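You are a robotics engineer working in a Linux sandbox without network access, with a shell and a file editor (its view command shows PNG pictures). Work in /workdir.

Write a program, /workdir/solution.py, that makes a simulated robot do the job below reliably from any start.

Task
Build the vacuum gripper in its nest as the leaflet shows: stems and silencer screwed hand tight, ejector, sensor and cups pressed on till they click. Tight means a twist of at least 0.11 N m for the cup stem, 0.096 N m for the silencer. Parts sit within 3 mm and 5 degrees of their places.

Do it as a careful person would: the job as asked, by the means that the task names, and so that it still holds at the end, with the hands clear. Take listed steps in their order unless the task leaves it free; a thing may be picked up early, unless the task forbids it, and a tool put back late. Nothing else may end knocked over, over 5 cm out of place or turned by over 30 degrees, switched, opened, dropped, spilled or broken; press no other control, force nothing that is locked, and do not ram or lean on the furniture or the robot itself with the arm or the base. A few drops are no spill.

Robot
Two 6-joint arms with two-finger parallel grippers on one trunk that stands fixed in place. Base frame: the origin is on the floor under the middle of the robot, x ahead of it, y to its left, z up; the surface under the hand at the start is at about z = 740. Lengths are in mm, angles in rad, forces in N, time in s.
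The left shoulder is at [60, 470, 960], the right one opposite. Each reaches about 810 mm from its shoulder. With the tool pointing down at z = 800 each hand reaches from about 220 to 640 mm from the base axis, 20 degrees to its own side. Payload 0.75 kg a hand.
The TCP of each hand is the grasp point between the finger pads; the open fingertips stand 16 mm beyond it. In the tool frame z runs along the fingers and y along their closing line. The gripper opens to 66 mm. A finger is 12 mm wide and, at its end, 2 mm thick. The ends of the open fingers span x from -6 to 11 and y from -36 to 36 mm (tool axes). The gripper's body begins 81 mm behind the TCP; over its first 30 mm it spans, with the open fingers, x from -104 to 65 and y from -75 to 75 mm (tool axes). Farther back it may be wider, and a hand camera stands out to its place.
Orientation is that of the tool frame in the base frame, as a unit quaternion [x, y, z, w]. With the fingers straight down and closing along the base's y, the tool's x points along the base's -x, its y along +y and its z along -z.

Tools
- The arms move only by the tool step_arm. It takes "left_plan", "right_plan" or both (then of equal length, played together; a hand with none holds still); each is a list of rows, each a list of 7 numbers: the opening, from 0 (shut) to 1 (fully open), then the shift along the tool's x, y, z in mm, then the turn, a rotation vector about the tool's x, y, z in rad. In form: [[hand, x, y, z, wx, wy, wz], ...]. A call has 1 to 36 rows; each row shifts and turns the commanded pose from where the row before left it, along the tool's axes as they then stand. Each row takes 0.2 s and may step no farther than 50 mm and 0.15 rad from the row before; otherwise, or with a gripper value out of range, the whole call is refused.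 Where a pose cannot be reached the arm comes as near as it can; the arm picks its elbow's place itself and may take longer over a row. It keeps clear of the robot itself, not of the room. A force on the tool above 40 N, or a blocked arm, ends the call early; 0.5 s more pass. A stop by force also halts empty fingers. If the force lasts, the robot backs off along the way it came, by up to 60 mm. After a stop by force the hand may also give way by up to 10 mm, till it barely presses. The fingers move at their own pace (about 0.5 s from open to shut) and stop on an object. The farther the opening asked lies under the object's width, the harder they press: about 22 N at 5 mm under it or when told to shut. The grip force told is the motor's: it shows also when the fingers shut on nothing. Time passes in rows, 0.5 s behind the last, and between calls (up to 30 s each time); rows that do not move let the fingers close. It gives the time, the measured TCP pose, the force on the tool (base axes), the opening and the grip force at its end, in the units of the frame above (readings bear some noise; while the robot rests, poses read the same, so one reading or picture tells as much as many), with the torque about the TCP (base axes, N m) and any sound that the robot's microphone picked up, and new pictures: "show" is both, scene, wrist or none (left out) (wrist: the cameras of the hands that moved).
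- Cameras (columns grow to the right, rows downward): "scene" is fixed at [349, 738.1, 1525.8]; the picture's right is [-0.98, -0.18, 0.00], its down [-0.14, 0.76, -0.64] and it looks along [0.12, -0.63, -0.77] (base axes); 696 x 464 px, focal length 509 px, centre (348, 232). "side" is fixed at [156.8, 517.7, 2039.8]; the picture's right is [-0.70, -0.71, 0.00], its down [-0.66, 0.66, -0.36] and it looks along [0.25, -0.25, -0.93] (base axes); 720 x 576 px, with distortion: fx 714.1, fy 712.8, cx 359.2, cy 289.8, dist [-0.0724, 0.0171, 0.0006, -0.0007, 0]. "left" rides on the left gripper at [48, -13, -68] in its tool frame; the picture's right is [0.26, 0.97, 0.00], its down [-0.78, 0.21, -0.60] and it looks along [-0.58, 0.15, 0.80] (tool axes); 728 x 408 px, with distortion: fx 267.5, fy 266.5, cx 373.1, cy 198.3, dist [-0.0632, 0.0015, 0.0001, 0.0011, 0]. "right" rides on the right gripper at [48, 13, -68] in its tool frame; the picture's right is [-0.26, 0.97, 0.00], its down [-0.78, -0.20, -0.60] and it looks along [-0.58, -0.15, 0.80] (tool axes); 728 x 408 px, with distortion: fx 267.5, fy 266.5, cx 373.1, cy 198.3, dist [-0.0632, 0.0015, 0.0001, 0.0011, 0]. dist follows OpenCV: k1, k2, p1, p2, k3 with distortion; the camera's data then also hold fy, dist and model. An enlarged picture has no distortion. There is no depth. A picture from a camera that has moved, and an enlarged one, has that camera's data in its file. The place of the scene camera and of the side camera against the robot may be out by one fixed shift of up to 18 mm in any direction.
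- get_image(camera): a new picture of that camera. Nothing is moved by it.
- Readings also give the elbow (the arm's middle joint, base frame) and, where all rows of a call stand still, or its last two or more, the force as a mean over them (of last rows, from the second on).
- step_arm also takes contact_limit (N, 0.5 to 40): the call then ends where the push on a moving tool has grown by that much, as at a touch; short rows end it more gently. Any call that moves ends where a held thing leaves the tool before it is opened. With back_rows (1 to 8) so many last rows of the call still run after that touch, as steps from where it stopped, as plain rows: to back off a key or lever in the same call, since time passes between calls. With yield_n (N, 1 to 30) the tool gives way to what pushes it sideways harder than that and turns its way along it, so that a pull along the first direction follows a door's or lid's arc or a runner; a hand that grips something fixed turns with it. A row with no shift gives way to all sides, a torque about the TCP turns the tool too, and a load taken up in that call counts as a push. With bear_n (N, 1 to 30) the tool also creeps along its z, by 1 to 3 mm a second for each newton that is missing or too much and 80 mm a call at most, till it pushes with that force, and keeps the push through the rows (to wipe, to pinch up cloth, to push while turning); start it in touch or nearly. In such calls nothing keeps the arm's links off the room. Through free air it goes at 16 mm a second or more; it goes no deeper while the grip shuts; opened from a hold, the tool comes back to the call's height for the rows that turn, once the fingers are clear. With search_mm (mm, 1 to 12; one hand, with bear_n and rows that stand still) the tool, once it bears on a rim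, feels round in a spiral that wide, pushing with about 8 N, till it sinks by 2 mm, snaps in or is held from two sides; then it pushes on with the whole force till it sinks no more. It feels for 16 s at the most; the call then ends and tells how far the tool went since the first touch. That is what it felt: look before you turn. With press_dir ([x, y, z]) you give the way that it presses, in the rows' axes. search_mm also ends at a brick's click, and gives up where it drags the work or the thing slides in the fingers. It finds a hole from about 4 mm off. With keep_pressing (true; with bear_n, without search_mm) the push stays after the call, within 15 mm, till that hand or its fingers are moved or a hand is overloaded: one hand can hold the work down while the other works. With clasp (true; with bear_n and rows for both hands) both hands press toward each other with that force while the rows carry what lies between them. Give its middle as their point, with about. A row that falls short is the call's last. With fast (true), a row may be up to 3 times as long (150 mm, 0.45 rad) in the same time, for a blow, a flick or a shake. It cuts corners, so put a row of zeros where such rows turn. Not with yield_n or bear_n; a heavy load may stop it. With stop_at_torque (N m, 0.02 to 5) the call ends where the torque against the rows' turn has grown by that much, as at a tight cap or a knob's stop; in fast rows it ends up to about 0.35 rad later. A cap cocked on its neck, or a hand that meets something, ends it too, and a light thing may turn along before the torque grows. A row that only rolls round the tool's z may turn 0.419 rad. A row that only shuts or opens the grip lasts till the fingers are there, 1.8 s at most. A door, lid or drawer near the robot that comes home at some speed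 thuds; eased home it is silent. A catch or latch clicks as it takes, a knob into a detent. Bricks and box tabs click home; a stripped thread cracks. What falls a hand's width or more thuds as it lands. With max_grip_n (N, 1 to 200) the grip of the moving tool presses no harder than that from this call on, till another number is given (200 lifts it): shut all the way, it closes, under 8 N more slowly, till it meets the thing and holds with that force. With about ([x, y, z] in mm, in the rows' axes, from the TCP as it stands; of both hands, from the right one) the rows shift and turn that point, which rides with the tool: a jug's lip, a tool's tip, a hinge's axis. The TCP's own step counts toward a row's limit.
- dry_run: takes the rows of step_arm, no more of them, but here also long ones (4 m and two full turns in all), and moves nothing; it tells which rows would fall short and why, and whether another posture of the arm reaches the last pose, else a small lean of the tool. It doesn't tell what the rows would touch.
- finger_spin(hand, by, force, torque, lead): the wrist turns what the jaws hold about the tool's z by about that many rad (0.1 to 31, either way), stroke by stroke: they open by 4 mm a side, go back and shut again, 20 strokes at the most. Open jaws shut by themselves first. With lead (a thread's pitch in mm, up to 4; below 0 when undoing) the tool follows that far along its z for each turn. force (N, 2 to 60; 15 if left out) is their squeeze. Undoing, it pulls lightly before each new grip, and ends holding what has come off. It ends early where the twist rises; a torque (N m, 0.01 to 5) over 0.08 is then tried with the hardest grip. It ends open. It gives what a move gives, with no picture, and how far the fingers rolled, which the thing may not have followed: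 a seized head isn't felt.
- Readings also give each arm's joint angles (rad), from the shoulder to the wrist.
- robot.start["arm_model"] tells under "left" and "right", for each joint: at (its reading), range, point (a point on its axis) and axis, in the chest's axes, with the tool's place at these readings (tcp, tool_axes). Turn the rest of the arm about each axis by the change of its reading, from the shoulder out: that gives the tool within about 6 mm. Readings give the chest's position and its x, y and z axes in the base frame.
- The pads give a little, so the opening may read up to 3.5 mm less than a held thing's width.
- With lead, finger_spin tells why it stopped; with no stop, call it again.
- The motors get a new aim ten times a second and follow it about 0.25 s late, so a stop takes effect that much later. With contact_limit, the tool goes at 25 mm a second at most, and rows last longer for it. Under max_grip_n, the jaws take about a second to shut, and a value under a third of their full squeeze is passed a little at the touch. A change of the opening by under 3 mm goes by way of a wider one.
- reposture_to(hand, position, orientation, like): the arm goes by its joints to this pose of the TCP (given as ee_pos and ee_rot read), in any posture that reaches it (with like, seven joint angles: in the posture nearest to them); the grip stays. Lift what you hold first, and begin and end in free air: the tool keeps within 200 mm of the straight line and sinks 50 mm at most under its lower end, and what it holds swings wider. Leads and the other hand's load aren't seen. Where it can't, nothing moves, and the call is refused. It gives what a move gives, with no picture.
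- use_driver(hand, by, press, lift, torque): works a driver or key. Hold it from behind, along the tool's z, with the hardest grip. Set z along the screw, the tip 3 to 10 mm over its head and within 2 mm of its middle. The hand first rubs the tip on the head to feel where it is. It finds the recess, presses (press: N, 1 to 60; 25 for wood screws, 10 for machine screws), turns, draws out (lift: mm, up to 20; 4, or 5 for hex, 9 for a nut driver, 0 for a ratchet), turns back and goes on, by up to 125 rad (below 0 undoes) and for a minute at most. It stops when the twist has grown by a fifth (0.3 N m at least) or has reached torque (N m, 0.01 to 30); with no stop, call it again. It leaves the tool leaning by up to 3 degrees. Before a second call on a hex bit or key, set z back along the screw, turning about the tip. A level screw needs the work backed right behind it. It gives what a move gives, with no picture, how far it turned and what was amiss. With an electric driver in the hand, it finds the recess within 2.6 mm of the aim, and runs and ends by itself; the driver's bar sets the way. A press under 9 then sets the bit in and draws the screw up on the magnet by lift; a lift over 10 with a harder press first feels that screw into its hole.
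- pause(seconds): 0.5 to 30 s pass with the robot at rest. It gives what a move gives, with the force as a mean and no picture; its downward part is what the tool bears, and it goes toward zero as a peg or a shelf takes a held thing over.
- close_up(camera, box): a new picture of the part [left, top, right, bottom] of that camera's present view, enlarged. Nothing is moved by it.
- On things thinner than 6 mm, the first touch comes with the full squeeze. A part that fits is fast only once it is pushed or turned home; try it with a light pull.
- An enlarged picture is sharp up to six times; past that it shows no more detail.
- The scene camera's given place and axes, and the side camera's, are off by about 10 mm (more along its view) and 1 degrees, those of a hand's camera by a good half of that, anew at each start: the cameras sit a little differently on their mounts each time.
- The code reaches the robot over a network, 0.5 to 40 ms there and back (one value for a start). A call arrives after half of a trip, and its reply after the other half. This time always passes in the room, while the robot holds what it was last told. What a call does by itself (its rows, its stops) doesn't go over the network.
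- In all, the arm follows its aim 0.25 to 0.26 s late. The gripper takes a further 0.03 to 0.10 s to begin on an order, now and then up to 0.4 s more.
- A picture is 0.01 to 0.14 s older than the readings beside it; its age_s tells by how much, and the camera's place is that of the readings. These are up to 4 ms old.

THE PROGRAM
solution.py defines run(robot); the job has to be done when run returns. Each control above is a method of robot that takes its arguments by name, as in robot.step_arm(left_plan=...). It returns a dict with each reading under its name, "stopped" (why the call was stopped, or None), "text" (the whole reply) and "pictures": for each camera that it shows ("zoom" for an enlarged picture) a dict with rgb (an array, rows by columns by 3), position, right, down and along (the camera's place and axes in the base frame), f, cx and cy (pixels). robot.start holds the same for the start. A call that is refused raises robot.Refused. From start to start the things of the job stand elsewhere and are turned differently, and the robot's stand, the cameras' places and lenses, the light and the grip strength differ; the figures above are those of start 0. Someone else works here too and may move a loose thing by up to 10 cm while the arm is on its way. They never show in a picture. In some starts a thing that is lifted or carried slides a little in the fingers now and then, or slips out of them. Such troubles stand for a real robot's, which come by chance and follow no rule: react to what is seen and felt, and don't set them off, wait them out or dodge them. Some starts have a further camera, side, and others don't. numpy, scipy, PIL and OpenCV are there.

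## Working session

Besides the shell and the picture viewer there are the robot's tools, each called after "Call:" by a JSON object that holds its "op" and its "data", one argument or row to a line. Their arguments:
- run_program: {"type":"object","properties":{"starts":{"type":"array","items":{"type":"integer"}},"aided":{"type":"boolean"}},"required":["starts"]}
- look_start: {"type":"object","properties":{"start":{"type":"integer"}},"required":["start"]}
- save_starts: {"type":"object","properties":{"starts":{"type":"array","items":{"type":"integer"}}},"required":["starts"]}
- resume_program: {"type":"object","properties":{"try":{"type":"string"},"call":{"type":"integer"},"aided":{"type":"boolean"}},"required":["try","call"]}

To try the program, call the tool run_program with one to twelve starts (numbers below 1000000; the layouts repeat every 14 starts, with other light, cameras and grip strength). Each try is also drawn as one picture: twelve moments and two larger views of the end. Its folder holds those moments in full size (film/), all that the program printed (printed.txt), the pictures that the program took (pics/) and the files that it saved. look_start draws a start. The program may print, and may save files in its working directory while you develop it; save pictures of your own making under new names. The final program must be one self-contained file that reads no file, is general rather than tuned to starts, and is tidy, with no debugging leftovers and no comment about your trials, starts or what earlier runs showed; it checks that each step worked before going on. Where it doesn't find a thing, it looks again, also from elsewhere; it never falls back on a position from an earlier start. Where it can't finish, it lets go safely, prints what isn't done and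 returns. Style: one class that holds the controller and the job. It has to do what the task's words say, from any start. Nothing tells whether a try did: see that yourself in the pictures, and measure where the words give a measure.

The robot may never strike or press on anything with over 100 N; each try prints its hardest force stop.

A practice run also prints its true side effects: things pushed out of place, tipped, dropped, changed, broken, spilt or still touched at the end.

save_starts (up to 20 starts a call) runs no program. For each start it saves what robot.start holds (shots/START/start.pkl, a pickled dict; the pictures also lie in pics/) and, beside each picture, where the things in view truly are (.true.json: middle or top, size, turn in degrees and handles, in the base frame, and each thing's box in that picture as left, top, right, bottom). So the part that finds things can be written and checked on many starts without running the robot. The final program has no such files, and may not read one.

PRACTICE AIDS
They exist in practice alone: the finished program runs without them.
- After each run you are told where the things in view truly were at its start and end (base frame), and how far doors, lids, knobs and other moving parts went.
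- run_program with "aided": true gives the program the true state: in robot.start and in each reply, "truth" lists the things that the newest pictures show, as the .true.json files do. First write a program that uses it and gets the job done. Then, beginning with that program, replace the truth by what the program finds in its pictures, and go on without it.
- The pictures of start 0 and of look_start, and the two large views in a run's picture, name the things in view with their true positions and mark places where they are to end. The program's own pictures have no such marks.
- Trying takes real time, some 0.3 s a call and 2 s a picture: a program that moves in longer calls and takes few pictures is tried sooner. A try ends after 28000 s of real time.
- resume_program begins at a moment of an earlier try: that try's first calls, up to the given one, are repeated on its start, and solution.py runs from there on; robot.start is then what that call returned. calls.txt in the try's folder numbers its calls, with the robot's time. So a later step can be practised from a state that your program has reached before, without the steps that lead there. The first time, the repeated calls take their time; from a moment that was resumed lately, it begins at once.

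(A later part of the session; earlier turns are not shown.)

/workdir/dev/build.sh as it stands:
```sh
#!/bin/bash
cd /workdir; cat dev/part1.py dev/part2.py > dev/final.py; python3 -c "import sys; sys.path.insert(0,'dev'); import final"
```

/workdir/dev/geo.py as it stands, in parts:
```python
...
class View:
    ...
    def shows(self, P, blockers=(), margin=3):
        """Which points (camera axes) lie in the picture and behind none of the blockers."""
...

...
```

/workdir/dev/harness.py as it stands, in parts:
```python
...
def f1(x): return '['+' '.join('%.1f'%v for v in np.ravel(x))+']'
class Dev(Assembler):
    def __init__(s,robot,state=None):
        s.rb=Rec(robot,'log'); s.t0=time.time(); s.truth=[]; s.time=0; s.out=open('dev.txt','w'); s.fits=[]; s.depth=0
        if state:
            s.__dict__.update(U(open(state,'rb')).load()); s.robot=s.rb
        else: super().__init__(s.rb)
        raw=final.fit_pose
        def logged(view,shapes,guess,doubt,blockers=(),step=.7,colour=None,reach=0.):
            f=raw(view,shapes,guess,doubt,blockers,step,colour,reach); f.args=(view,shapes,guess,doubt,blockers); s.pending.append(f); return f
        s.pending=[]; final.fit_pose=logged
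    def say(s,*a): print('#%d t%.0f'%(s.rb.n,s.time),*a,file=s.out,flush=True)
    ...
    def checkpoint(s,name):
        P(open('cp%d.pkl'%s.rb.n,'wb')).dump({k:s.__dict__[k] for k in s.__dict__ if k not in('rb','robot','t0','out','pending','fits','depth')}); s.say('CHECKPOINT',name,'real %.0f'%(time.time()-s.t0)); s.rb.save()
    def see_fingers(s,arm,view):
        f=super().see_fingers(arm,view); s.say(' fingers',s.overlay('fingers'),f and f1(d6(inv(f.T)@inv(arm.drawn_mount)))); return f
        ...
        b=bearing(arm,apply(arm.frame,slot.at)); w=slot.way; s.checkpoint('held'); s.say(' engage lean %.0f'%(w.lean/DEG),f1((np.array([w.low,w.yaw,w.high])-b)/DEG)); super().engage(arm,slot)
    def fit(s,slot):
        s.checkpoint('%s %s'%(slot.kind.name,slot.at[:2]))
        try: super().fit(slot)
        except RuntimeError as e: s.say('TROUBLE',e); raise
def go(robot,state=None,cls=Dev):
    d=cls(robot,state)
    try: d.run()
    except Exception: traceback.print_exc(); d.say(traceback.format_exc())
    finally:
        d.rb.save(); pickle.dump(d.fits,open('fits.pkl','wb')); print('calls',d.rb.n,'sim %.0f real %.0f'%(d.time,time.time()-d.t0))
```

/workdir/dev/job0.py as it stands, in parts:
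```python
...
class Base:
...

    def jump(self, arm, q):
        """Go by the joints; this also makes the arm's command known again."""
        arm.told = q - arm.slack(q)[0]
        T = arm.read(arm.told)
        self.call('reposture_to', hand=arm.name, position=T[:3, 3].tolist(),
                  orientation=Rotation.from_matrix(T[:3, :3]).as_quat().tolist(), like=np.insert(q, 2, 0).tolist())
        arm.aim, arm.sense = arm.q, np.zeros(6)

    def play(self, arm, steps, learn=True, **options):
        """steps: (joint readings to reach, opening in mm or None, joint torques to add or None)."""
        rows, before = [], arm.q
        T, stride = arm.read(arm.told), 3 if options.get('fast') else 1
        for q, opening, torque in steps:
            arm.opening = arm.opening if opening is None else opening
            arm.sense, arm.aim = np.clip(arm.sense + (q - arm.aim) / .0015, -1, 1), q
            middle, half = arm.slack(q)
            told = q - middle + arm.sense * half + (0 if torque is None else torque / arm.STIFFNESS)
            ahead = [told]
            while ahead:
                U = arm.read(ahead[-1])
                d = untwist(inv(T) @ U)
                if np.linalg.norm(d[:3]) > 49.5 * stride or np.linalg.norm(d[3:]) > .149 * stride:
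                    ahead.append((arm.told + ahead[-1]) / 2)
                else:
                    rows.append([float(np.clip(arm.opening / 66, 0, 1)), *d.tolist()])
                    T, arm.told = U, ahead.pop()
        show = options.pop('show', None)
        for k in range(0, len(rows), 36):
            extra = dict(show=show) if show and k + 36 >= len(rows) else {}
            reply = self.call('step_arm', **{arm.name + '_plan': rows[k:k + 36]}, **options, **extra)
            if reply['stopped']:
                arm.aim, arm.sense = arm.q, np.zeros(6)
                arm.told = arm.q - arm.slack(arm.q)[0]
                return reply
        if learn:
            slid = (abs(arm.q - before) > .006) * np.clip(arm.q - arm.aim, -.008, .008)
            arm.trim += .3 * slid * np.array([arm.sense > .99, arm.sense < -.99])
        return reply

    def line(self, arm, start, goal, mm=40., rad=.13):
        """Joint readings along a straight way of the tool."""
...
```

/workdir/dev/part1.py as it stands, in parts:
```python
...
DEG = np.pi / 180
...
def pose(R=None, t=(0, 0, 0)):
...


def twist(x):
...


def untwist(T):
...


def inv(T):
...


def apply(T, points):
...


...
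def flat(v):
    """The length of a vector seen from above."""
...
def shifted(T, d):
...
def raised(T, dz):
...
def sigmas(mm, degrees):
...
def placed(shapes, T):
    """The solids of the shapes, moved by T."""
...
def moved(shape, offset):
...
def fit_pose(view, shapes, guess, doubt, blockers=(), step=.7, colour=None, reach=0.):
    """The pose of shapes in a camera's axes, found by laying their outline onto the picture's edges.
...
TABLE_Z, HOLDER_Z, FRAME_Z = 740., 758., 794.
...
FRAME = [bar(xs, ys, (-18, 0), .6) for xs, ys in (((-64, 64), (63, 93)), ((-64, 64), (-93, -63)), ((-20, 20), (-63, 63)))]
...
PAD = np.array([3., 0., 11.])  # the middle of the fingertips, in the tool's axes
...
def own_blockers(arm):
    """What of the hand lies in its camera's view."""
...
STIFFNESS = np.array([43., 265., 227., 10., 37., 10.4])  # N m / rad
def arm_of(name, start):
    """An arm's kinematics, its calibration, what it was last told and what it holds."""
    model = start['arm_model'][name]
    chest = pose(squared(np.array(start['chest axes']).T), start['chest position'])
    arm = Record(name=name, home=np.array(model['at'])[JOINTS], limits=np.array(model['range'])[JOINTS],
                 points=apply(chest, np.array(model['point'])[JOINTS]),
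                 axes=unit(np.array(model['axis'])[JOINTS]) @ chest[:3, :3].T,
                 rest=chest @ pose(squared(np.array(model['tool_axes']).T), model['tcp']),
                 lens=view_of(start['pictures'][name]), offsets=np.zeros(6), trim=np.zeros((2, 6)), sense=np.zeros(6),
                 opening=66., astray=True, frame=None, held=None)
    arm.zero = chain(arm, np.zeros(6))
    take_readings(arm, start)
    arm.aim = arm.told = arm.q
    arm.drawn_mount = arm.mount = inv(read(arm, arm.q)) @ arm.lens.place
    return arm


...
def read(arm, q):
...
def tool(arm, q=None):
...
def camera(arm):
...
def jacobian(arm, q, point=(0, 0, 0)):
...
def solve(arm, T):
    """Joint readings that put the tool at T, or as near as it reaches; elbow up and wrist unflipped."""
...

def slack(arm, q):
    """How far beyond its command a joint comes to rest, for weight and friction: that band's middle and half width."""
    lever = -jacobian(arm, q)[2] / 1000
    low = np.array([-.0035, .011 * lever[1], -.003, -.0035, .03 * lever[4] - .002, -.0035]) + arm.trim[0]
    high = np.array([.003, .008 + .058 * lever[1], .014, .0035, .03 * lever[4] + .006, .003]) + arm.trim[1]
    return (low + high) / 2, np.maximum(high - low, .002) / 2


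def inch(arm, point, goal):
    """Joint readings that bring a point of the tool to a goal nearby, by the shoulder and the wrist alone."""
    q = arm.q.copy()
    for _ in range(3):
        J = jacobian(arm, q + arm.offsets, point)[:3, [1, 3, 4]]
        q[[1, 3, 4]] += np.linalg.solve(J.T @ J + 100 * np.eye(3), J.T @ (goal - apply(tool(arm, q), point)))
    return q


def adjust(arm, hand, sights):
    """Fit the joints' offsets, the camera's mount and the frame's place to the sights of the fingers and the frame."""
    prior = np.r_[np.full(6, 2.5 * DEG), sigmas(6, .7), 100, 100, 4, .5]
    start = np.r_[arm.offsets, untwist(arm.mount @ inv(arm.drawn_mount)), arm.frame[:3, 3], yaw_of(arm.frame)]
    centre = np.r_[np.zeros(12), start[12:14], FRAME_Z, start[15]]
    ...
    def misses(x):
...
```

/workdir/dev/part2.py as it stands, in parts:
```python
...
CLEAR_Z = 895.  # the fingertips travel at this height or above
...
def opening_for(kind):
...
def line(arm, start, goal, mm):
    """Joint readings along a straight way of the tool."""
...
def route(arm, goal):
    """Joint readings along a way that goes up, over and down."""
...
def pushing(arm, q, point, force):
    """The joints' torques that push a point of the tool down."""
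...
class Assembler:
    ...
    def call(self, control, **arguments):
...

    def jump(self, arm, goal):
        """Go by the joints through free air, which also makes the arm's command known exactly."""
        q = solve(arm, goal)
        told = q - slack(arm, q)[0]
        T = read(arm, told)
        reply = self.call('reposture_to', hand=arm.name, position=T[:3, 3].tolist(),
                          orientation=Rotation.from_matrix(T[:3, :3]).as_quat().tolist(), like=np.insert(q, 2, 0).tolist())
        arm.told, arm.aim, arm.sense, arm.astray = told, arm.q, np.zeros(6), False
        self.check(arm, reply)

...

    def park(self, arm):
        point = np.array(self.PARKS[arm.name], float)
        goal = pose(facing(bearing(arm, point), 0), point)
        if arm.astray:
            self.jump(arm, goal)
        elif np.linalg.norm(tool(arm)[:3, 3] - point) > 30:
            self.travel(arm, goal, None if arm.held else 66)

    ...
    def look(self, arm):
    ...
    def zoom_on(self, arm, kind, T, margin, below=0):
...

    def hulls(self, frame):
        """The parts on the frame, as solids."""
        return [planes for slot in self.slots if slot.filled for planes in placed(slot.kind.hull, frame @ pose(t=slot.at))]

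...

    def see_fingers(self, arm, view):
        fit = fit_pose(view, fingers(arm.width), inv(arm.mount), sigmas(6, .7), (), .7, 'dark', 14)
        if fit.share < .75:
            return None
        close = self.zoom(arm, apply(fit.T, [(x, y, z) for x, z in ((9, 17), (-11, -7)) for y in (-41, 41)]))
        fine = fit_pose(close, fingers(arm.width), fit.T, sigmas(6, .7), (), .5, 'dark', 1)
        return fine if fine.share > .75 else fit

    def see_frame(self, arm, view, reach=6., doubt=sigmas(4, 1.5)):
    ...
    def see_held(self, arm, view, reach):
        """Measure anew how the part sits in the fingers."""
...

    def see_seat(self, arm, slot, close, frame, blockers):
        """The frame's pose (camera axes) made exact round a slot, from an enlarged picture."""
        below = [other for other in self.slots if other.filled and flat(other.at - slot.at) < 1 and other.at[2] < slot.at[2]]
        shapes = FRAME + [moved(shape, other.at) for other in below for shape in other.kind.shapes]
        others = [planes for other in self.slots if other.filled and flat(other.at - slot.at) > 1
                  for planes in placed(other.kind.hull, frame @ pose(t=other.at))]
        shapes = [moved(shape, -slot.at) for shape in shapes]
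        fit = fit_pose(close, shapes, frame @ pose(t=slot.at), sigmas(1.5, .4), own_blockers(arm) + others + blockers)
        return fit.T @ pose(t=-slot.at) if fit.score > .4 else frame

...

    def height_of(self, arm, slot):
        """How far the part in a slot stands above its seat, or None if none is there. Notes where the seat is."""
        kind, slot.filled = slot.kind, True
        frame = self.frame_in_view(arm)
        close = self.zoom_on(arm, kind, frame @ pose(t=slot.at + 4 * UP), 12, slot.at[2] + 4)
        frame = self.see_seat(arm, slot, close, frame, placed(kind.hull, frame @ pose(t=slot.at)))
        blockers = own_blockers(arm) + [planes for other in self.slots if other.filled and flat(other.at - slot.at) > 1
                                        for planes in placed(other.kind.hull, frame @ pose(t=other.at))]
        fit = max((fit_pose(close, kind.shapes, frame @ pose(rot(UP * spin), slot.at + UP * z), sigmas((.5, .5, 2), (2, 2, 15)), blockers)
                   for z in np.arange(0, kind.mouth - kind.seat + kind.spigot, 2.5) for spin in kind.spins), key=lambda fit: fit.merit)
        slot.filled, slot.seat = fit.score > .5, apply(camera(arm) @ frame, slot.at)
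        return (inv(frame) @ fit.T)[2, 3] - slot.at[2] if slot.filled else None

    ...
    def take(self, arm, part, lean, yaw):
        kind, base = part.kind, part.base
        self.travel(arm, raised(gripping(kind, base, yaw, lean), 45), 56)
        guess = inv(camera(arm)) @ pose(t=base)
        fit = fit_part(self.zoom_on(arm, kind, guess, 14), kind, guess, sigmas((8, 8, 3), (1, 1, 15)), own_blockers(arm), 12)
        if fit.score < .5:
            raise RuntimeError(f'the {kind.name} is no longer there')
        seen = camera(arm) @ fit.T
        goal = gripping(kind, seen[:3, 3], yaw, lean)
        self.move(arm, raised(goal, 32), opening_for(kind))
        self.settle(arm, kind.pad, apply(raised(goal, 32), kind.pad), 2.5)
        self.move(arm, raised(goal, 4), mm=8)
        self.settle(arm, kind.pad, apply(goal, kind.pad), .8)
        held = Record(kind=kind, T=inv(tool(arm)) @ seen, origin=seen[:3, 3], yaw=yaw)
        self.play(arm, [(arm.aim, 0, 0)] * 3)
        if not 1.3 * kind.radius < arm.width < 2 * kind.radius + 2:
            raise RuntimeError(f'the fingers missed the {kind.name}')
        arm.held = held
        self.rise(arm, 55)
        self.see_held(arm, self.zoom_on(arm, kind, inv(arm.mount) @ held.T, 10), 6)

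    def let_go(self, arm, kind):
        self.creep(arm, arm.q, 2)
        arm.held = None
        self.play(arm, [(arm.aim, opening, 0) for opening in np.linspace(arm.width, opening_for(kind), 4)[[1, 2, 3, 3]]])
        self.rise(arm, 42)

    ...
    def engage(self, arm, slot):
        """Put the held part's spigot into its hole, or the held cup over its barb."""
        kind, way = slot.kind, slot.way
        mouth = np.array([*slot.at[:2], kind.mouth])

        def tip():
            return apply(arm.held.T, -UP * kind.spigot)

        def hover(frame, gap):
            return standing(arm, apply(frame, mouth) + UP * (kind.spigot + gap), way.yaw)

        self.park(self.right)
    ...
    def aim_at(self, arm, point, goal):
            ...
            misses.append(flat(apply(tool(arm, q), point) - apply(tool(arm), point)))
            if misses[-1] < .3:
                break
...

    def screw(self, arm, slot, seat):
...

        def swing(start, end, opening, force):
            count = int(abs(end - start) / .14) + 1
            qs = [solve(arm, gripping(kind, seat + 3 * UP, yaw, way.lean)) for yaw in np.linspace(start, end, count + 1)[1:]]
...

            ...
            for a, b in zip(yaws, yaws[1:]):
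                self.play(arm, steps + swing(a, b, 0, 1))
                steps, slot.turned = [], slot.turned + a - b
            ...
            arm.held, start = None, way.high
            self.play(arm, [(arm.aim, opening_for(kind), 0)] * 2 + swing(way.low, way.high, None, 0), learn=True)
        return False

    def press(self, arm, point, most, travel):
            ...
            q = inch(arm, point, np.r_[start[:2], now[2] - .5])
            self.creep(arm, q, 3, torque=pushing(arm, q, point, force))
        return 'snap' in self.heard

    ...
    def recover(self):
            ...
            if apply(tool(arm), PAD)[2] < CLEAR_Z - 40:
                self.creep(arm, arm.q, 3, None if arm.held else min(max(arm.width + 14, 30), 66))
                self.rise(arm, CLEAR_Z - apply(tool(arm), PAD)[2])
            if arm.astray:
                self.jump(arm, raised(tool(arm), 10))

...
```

View /workdir/view/m.png

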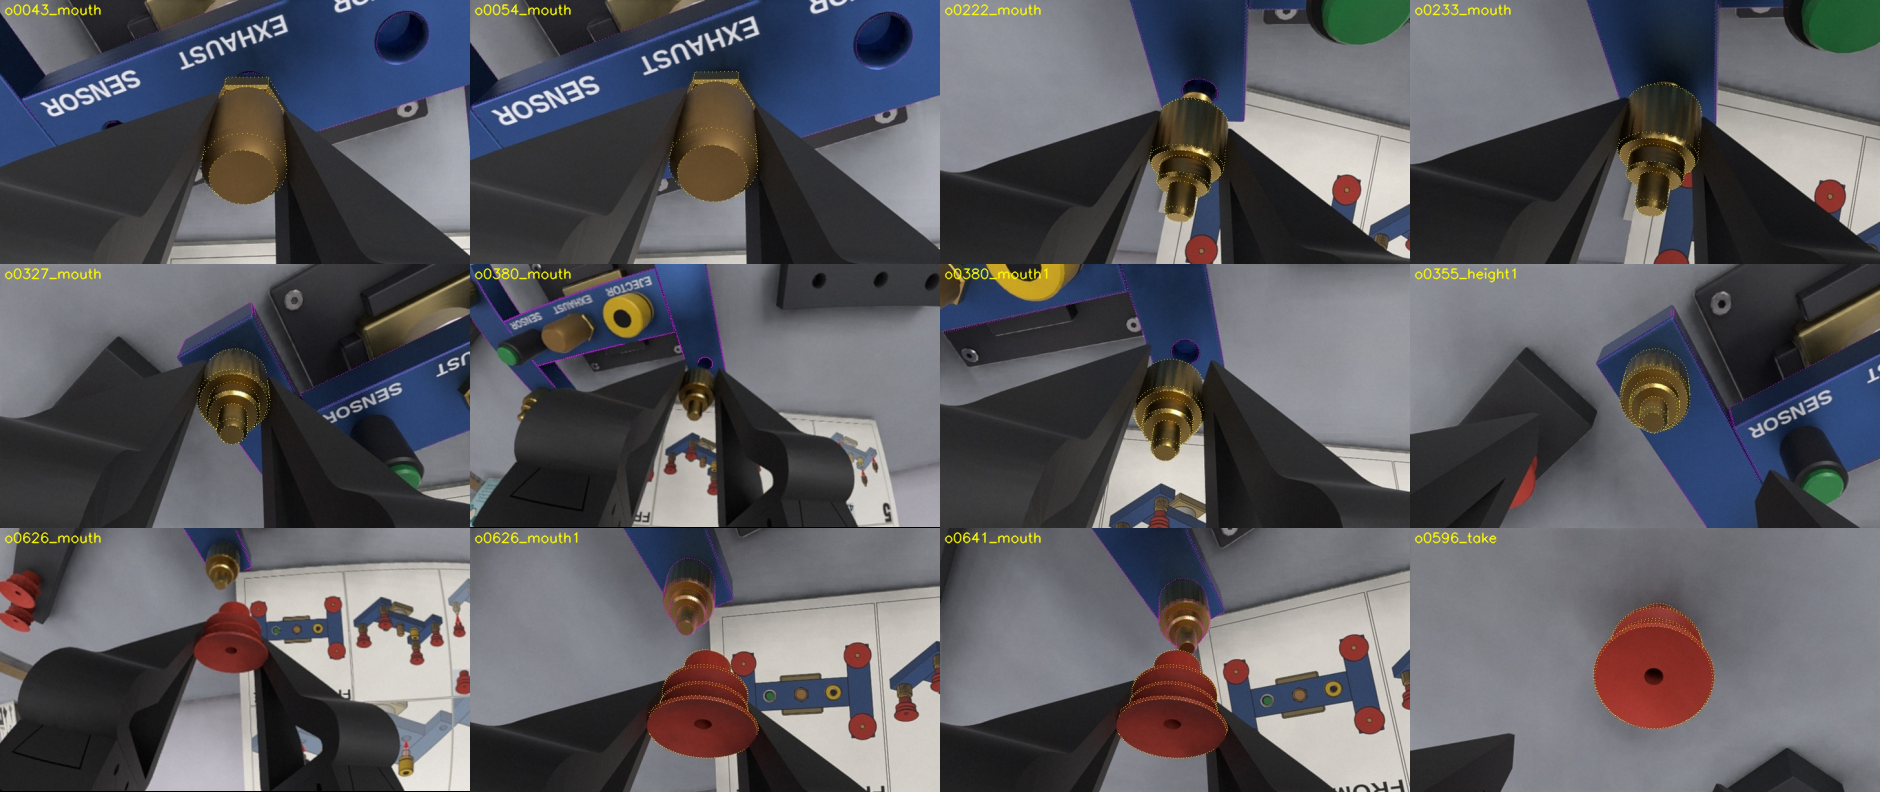

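```bash
cd /workdir; python3 - <<'E'
p='/workdir/dev/part1.py'; s=open(p).read()
a=s.index('def slack('); b=s.index('def inch(')
s=s[:a]+'''def slack(arm, q):
    """How far beyond its command a joint comes to rest, for weight and friction: that band's middle and half width."""
    lever = -jacobian(arm, q)[2] / 1000
    low = np.array([-.003, .011 * lever[1], 0, -.0035, .03 * lever[4] - .002, -.0035])
    high = np.array([.003, .008 + .056 * lever[1], .014, .0035, .03 * lever[4] + .006, .003])
    return (low + high) / 2 + arm.trim, (high - low) / 2 * arm.friction


def learn(arm, before):
    """After a move through free air, put each joint's miss down to its band, so that the next move makes it good."""
    miss = np.clip(arm.q - arm.aim, -.012, .012)
    slid = ((arm.q - before) * arm.sense > .002) & (abs(arm.sense) > .99)
    half = slack(arm, arm.q)[1]
    turned_back = slid & (arm.sense * arm.last_slide < 0) & (abs(arm.q - before) < .15)
    arm.friction = np.clip(arm.friction * (1 - .15 * turned_back * np.clip(miss * arm.sense / half, -1, 1)), .5, 1.5)
    arm.trim = np.clip(arm.trim + miss + arm.sense * (slack(arm, arm.q)[1] - half), -.03, .03)
    arm.last_slide = np.where(slid, arm.sense, arm.last_slide)
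    arm.aim = arm.aim + miss


'''+s[b:]
s=s.replace("trim=np.zeros((2, 6)), sense=np.zeros(6),\n                 opening=66.,","trim=np.zeros(6), friction=np.ones(6),\n                 sense=np.zeros(6), last_slide=np.zeros(6), opening=66., command=None,")
s=s.replace("    arm.aim = arm.told = arm.q\n","    arm.aim = arm.q\n")
open(p,'w').write(s)

p='/workdir/dev/part2.py'; s=open(p).read()
a=s.index('    def jump('); b=s.index('    def park(')
s=s[:a]+'''    def jump(self, arm, q):
        """Go by the joints through free air, which also makes the arm's command known exactly."""
        arm.trim = arm.trim / 2
        T = read(arm, q - slack(arm, q)[0])
        reply = self.call('reposture_to', hand=arm.name, position=T[:3, 3].tolist(),
                          orientation=Rotation.from_matrix(T[:3, :3]).as_quat().tolist(), like=np.insert(q, 2, 0).tolist())
        arm.command, arm.aim, arm.sense, arm.astray = T, arm.q, np.zeros(6), False
        self.check(arm, reply)

    @staticmethod
    def check(arm, reply):
        if reply['stopped']:
            arm.command, arm.aim, arm.sense = read(arm, arm.q - slack(arm, arm.q)[0]), arm.q, np.zeros(6)
            arm.astray = True
            raise RuntimeError(f'the {arm.name} arm stopped: {reply["stopped"]}')

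    def play(self, arm, steps, free=True, fast=False):
        """Go through steps of (joint readings, opening or None, joint torques to add). Each command leads its joint
        by what weight and friction hold it back. A move that is free of contact also teaches how much that is."""
        rows, before, stride = [], arm.q, 2.5 if fast else 1
        for q, opening, torque in steps:
            arm.opening = arm.opening if opening is None else opening
            arm.sense, arm.aim = np.clip(arm.sense + (q - arm.aim) / .0015, -1, 1), q
            middle, half = slack(arm, q)
            goal = read(arm, q - middle + arm.sense * half + torque / STIFFNESS)
            way = untwist(inv(arm.command) @ goal)
            for left in range(int(max(np.linalg.norm(way[:3]) / 49.5, np.linalg.norm(way[3:]) / .149) / stride) + 1, 0, -1):
                row = untwist(inv(arm.command) @ goal) / left
                row = np.r_[row[:3].round(1), row[3:].round(4)]
                rows.append([float(arm.opening / 66), *row.tolist()])
                arm.command = arm.command @ twist(row)
        for k in range(0, len(rows), 36):
            self.check(arm, self.call('step_arm', fast=fast, **{arm.name + '_plan': rows[k:k + 36]}))
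        if free:
            learn(arm, before)

    def travel(self, arm, goal, opening=None):
        if apply(tool(arm), PAD)[2] > CLEAR_Z - 75:
            self.jump(arm, arm.q)
        self.play(arm, [(q, opening, 0) for q in route(arm, goal)])

    def move(self, arm, goal, opening=None, mm=12.):
        self.play(arm, [(q, opening, 0) for q in line(arm, tool(arm, arm.aim), goal, mm)])

    def creep(self, arm, goal, rows=1, opening=None, torque=0, free=True):
        """Go a little way from where the arm is to these joint readings; joints with no way to go are left slack."""
        arm.aim, arm.sense = arm.q, np.zeros(6)
        self.play(arm, [(q, opening, torque) for q in np.linspace(arm.q, goal, rows + 1)[1:]], free)

    def grip(self, arm, openings):
        self.play(arm, [(arm.aim, opening, 0) for opening in openings], free=False)

    def settle(self, arm, point, goal, within):
        """Bring a point of the tool to a goal nearby."""
        for _ in range(4):
            miss = goal - apply(tool(arm), point)
            if flat(miss) < within and abs(miss[2]) < 1.5 * within:
                break
            q = solve(arm, shifted(tool(arm), miss)) if flat(miss) > 2.5 else inch(arm, point, goal)
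            self.creep(arm, q, int(np.linalg.norm(miss) / 4) + 1)

    def rise(self, arm, mm):
        start = tool(arm)
        arm.aim, arm.sense = arm.q, np.zeros(6)
        way = line(arm, start, raised(start, mm / 3), 4) + line(arm, raised(start, mm / 3), raised(start, mm), 14)
        self.play(arm, [(q, None, 0) for q in way])

    def sink(self, arm, point, mm):
        """Lower a point of the tool by the shoulder alone, which keeps it to a line and presses but lightly."""
        q = arm.q.copy()
        q[1] -= mm / jacobian(arm, q + arm.offsets, point)[2, 1]
        self.creep(arm, q, int(abs(mm) / 1.5) + 1, free=mm < 0)

'''+s[b:]
s=s.replace("            self.jump(arm, goal)\n","            self.jump(arm, solve(arm, goal))\n")
s=s.replace("self.jump(arm, raised(tool(arm), 10))","self.jump(arm, arm.q)")
s=s.replace("        self.play(arm, [(arm.aim, 0, 0)] * 3)\n        if not 1.3","        self.grip(arm, [0, 0, 0])\n        if not 1.3")
s=s.replace("""        self.creep(arm, arm.q, 2)
        arm.held = None
        self.play(arm, [(arm.aim, opening, 0) for opening in np.linspace(arm.width, opening_for(kind), 4)[[1, 2, 3, 3]]])
""","""        self.creep(arm, arm.q, 2, free=False)
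        arm.held = None
        self.grip(arm, np.linspace(arm.width, opening_for(kind), 4)[[1, 2, 3, 3]])
""")
s=s.replace("self.creep(arm, q, 3, torque=pushing(arm, q, point, force))","self.creep(arm, q, 3, torque=pushing(arm, q, point, force), free=False)")
s=s.replace("        self.creep(arm, arm.q, 2)\n        self.rise(arm, 30)","        self.creep(arm, arm.q, 2, free=False)\n        self.rise(arm, 30)")
s=s.replace("min(max(arm.width + 14, 30), 66))","min(max(arm.width + 14, 30), 66), free=False)")
s=s.replace("count = int(abs(end - start) / .14) + 1","count = int(abs(end - start) / (.28 if fast else .14)) + 1")
s=s.replace("        kind, way = slot.kind, slot.way\n\n        def swing","        kind, way, fast = slot.kind, slot.way, bool(slot.way.lean < 8 * DEG)\n\n        def swing")
s=s.replace("self.play(arm, steps + swing(a, b, 0, 1))","self.play(arm, steps + swing(a, b, 0, 1), False, fast)")
s=s.replace("swing(way.low, way.high, None, 0), learn=True)","swing(way.low, way.high, None, 0), True, fast)")
s=s.replace("if misses[-1] < .3:","if misses[-1] < .35:")
# frame fallback
a=s.index('    def see_seat('); b=s.index('    def height_of(')
s=s[:a]+'''    def see_seat(self, arm, slot, close, frame, doubt, blockers):
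        """The frame's pose (camera axes) made exact round a slot, from an enlarged picture."""
        shapes = FRAME + [moved(shape, other.at) for other in self.slots for shape in other.kind.shapes
                          if other.filled and flat(other.at - slot.at) < 1 and other.at[2] < slot.at[2]]
        blockers = blockers + own_blockers(arm) + self.hulls(frame, slot)
        fit = fit_pose(close, [moved(shape, -slot.at) for shape in shapes], frame @ pose(t=slot.at), sigmas(doubt, .4), blockers)
        if fit.score < .3:
            raise RuntimeError('the frame is not seen')
        return fit.T @ pose(t=-slot.at)

    def frame_in_view(self, arm):
        """The frame's pose in the camera's axes; as calibrated, where too little of it shows."""
        view = self.look(arm)
        for reach, doubt in ((6, sigmas(4, 1.5)), (15, sigmas(10, 4))):
            fit = self.see_frame(arm, view, reach, doubt)
            if fit.share > .6 and fit.count > 30:
                return fit.T
        return inv(camera(arm)) @ arm.frame

    def see_mouth(self, arm, slot, frame=None):
        """Measure the held part and its place in one picture. Gives the frame's pose as the arm reckons it here."""
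        frame, doubt = (self.frame_in_view(arm), 2) if frame is None else (inv(camera(arm)) @ frame, .6)
        part = inv(arm.mount) @ arm.held.T
        close = self.zoom_on(arm, slot.kind, part, 12, max(apply(inv(frame), part[:3, 3])[2], 0))
        self.see_held(arm, close, 8)
        return camera(arm) @ self.see_seat(arm, slot, close, frame, doubt, placed(slot.kind.shapes, inv(arm.mount) @ arm.held.T))

'''+s[b:]
s=s.replace("""        frame = self.see_seat(arm, slot, close, frame, placed(kind.hull, frame @ pose(t=slot.at)))
        blockers = own_blockers(arm) + [planes for other in self.slots if other.filled and flat(other.at - slot.at) > 1
                                        for planes in placed(other.kind.hull, frame @ pose(t=other.at))]
""","""        frame = self.see_seat(arm, slot, close, frame, 2, placed(kind.hull, frame @ pose(t=slot.at)))
        blockers = own_blockers(arm) + self.hulls(frame, slot)
""")
a=s.index('    def hulls('); b=s.index('    def see_fingers(')
s=s[:a]+'''    def fitted(self, but):
        """The filled slots, other than those on the axis of one."""
        return [slot for slot in self.slots if slot.filled and (but is None or flat(slot.at - but.at) > 1)]

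    def hulls(self, frame, but=None):
        """The parts on the frame, as solids."""
        return [planes for slot in self.fitted(but) for planes in placed(slot.kind.hull, frame @ pose(t=slot.at))]

    def posts(self, arm, but=None):
        """The parts on the frame, as upright cylinders."""
        return [(*apply(arm.frame, slot.at)[:2], radius, FRAME_Z + slot.at[2] + top)
                for slot in self.fitted(but) for radius, top in slot.kind.posts]

'''+s[b:]
open(p,'w').write(s)

p='/workdir/dev/harness.py'; s=open(p).read()
s=s.replace("    def see_fingers(s,arm,view):","""    def jump(s,arm,q):
        old=arm.command; q0=arm.q; t=s.time; super().jump(arm,q)
        if old is not None: print('#%d'%s.rb.n,'jump',arm.name,'%.1fs'%(s.time-t),'lag',f1((q0-solve(arm,old)-arm.offsets)*1e3),'moved',f1((arm.q-q0)*1e3),'trim',f1(arm.trim*2e3),'fr',f1(arm.friction),file=s.out2,flush=True)
    def play(s,arm,steps,free=True,fast=False):
        q0=arm.q; super().play(arm,steps,free,fast); print('#%d'%s.rb.n,sys._getframe(1).f_code.co_name[:6],sys._getframe(2).f_code.co_name[:6],len(steps),'want',f1((steps[-1][0]-q0)*1e3),'miss',f1((arm.q-steps[-1][0])*1e3),'tcp',f1(tool(arm)[:3,3]-tool(arm,steps[-1][0])[:3,3]),file=s.out2,flush=True)
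    def see_fingers(s,arm,view):""",1)
s=s.replace("s.out=open('dev.txt','w');","s.out=open('dev.txt','w'); s.out2=open('moves.txt','w');").replace("'t0','out',","'t0','out','out2',")
s=s.replace("    def fit(s,slot):\n","    def fit(s,slot):\n        if s.until is not None and s.slots.index(slot)>=s.until: raise KeyboardInterrupt\n")
s=s.replace("class Dev(Assembler):\n","class Dev(Assembler):\n    until=None\n").replace("except Exception: traceback","except KeyboardInterrupt: pass\n    except Exception: traceback")
s=s.replace("s.slots.index(slot)","[x is slot for x in s.slots].index(True)")
open(p,'w').write(s)
E
dev/build.sh; cat > solution.py <<'E'
import sys; sys.path.insert(0,'/workdir/dev')
import harness
harness.Dev.until=4
def run(robot): harness.go(robot)
E
```

```text
(no output)
```

Call:
{"op": "run_program", "data": {
  "starts": [0,7],
  "aided": true
}}

```text
start 0: the program ran to its end; ended at 523 s after 343 calls; force stops 0; side effects: none; picture: runs/026_start0/film.png
truly, at the start (base frame, mm): silencer middle [539.0, 382.0, 770.0], turned -95.0 degrees; ejector cartridge middle [544.0, 436.0, 764.0], turned -95.0 degrees; vacuum sensor middle [535.0, 329.0, 766.0], turned -95.0 degrees; cup stem middle [414.0, 479.0, 771.0], turned -101.0 degrees; cup stem middle [404.0, 432.0, 771.0], turned -101.0 degrees; cup stem middle [395.0, 385.0, 771.0], turned -101.0 degrees; cup stem middle [385.0, 337.0, 771.0], turned -101.0 degrees; suction cup middle [479.0, -10.0, 773.0], turned -76.0 degrees; suction cup middle [495.0, -74.0, 773.0], turned -76.0 degrees; suction cup middle [510.0, -138.0, 773.0], turned -76.0 degrees; suction cup middle [526.0, -202.0, 773.0], turned -76.0 degrees; cup holder middle [502.0, -106.0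, 752.0], turned -76.0 degrees; gripper frame middle [524.0, 150.0, 771.0], turned -90.0 degrees; stem holder middle [399.0, 408.0, 749.0], turned -101.0 degrees; fittings holder middle [539.0, 382.0, 749.0], turned -95.0 degrees
truly, at the end (base frame, mm): silencer middle [524.0, 150.0, 806.0], turned -81.0 degrees; ejector cartridge middle [525.0, 193.0, 800.0], turned -135.0 degrees; vacuum sensor middle [523.0, 107.0, 802.0], turned -96.0 degrees; cup stem middle [414.0, 479.0, 771.0], turned -101.0 degrees; cup stem middle [404.0, 431.0, 771.0], turned -101.0 degrees; cup stem middle [572.0, 71.0, 807.0], turned -26.0 degrees; cup stem middle [386.0, 337.0, 771.0], turned -101.0 degrees; suction cup middle [479.0, -10.0, 773.0], turned -76.0 degrees; suction cup middle [495.0, -74.0, 773.0], turned -76.0 degrees; suction cup middle [510.0, -138.0, 773.0], turned -76.0 degrees; suction cup middle [526.0, -202.0, 773.0], turned -76.0 degrees; gripper frame middle [524.0, 150.0, 771.0], turned -91.0 degrees; cup holder middle [502.0, -106.0, 752.0], turned -76.0 degrees; leaflet middle [768.0, 229.0, 873.0], turned -108.0 degrees; fittings holder middle [540.0, 382.0, 749.0], turned -95.0 degrees; stem holder middle [400.0, 408.0, 749.0], turned -101.0 degrees
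Trouble: the stem is not home yet
calls 343 sim 523 real 702

start 7: the program ran to its end; ended at 686 s after 487 calls; force stops 0; side effects: none; picture: runs/026_start7/film.png
truly, at the start (base frame, mm): silencer middle [556.0, 320.0, 770.0], turned -115.0 degrees; ejector cartridge middle [579.0, 369.0, 764.0], turned -115.0 degrees; vacuum sensor middle [534.0, 271.0, 766.0], turned -115.0 degrees; cup stem middle [358.0, 303.0, 771.0], turned -56.0 degrees; cup stem middle [385.0, 263.0, 771.0], turned -56.0 degrees; cup stem middle [411.0, 223.0, 771.0], turned -56.0 degrees; cup stem middle [438.0, 183.0, 771.0], turned -56.0 degrees; suction cup middle [416.0, -57.0, 773.0], turned -73.0 degrees; suction cup middle [435.0, -120.0, 773.0], turned -73.0 degrees; suction cup middle [454.0, -183.0, 773.0], turned -73.0 degrees; suction cup middle [472.0, -247.0, 773.0], turned -73.0 degrees; cup holder middle [444.0, -152.0, 752.0], turned -73.0 degrees; stem holder middle [398.0, 243.0, 749.0], turned -56.0 degrees; gripper frame middle [574.0, 100.0, 771.0], turned -90.0 degrees; fittings holder middle [556.0, 320.0, 749.0], turned -115.0 degrees
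truly, at the end (base frame, mm): silencer middle [574.0, 100.0, 806.0], turned 161.0 degrees; ejector cartridge middle [575.0, 143.0, 800.0], turned -162.0 degrees; vacuum sensor middle [573.0, 57.0, 802.0], turned -165.0 degrees; cup stem middle [622.0, 21.0, 807.0], turned -22.0 degrees; cup stem middle [385.0, 263.0, 771.0], turned -56.0 degrees; cup stem middle [411.0, 223.0, 771.0], turned -56.0 degrees; cup stem middle [438.0, 183.0, 771.0], turned -56.0 degrees; suction cup middle [416.0, -57.0, 773.0], turned -73.0 degrees; suction cup middle [435.0, -120.0, 773.0], turned -73.0 degrees; suction cup middle [454.0, -183.0, 773.0], turned -73.0 degrees; suction cup middle [472.0, -247.0, 773.0], turned -73.0 degrees; gripper frame middle [574.0, 100.0, 771.0], turned -91.0 degrees; leaflet middle [816.0, 128.0, 873.0], turned -89.0 degrees; cup holder middle [444.0, -152.0, 752.0], turned -73.0 degrees; fittings holder middle [555.0, 320.0, 749.0], turned -115.0 degrees; stem holder middle [398.0, 243.0, 749.0], turned -56.0 degrees
Trouble: the stem does not go in
calls 487 sim 686 real 1027
```

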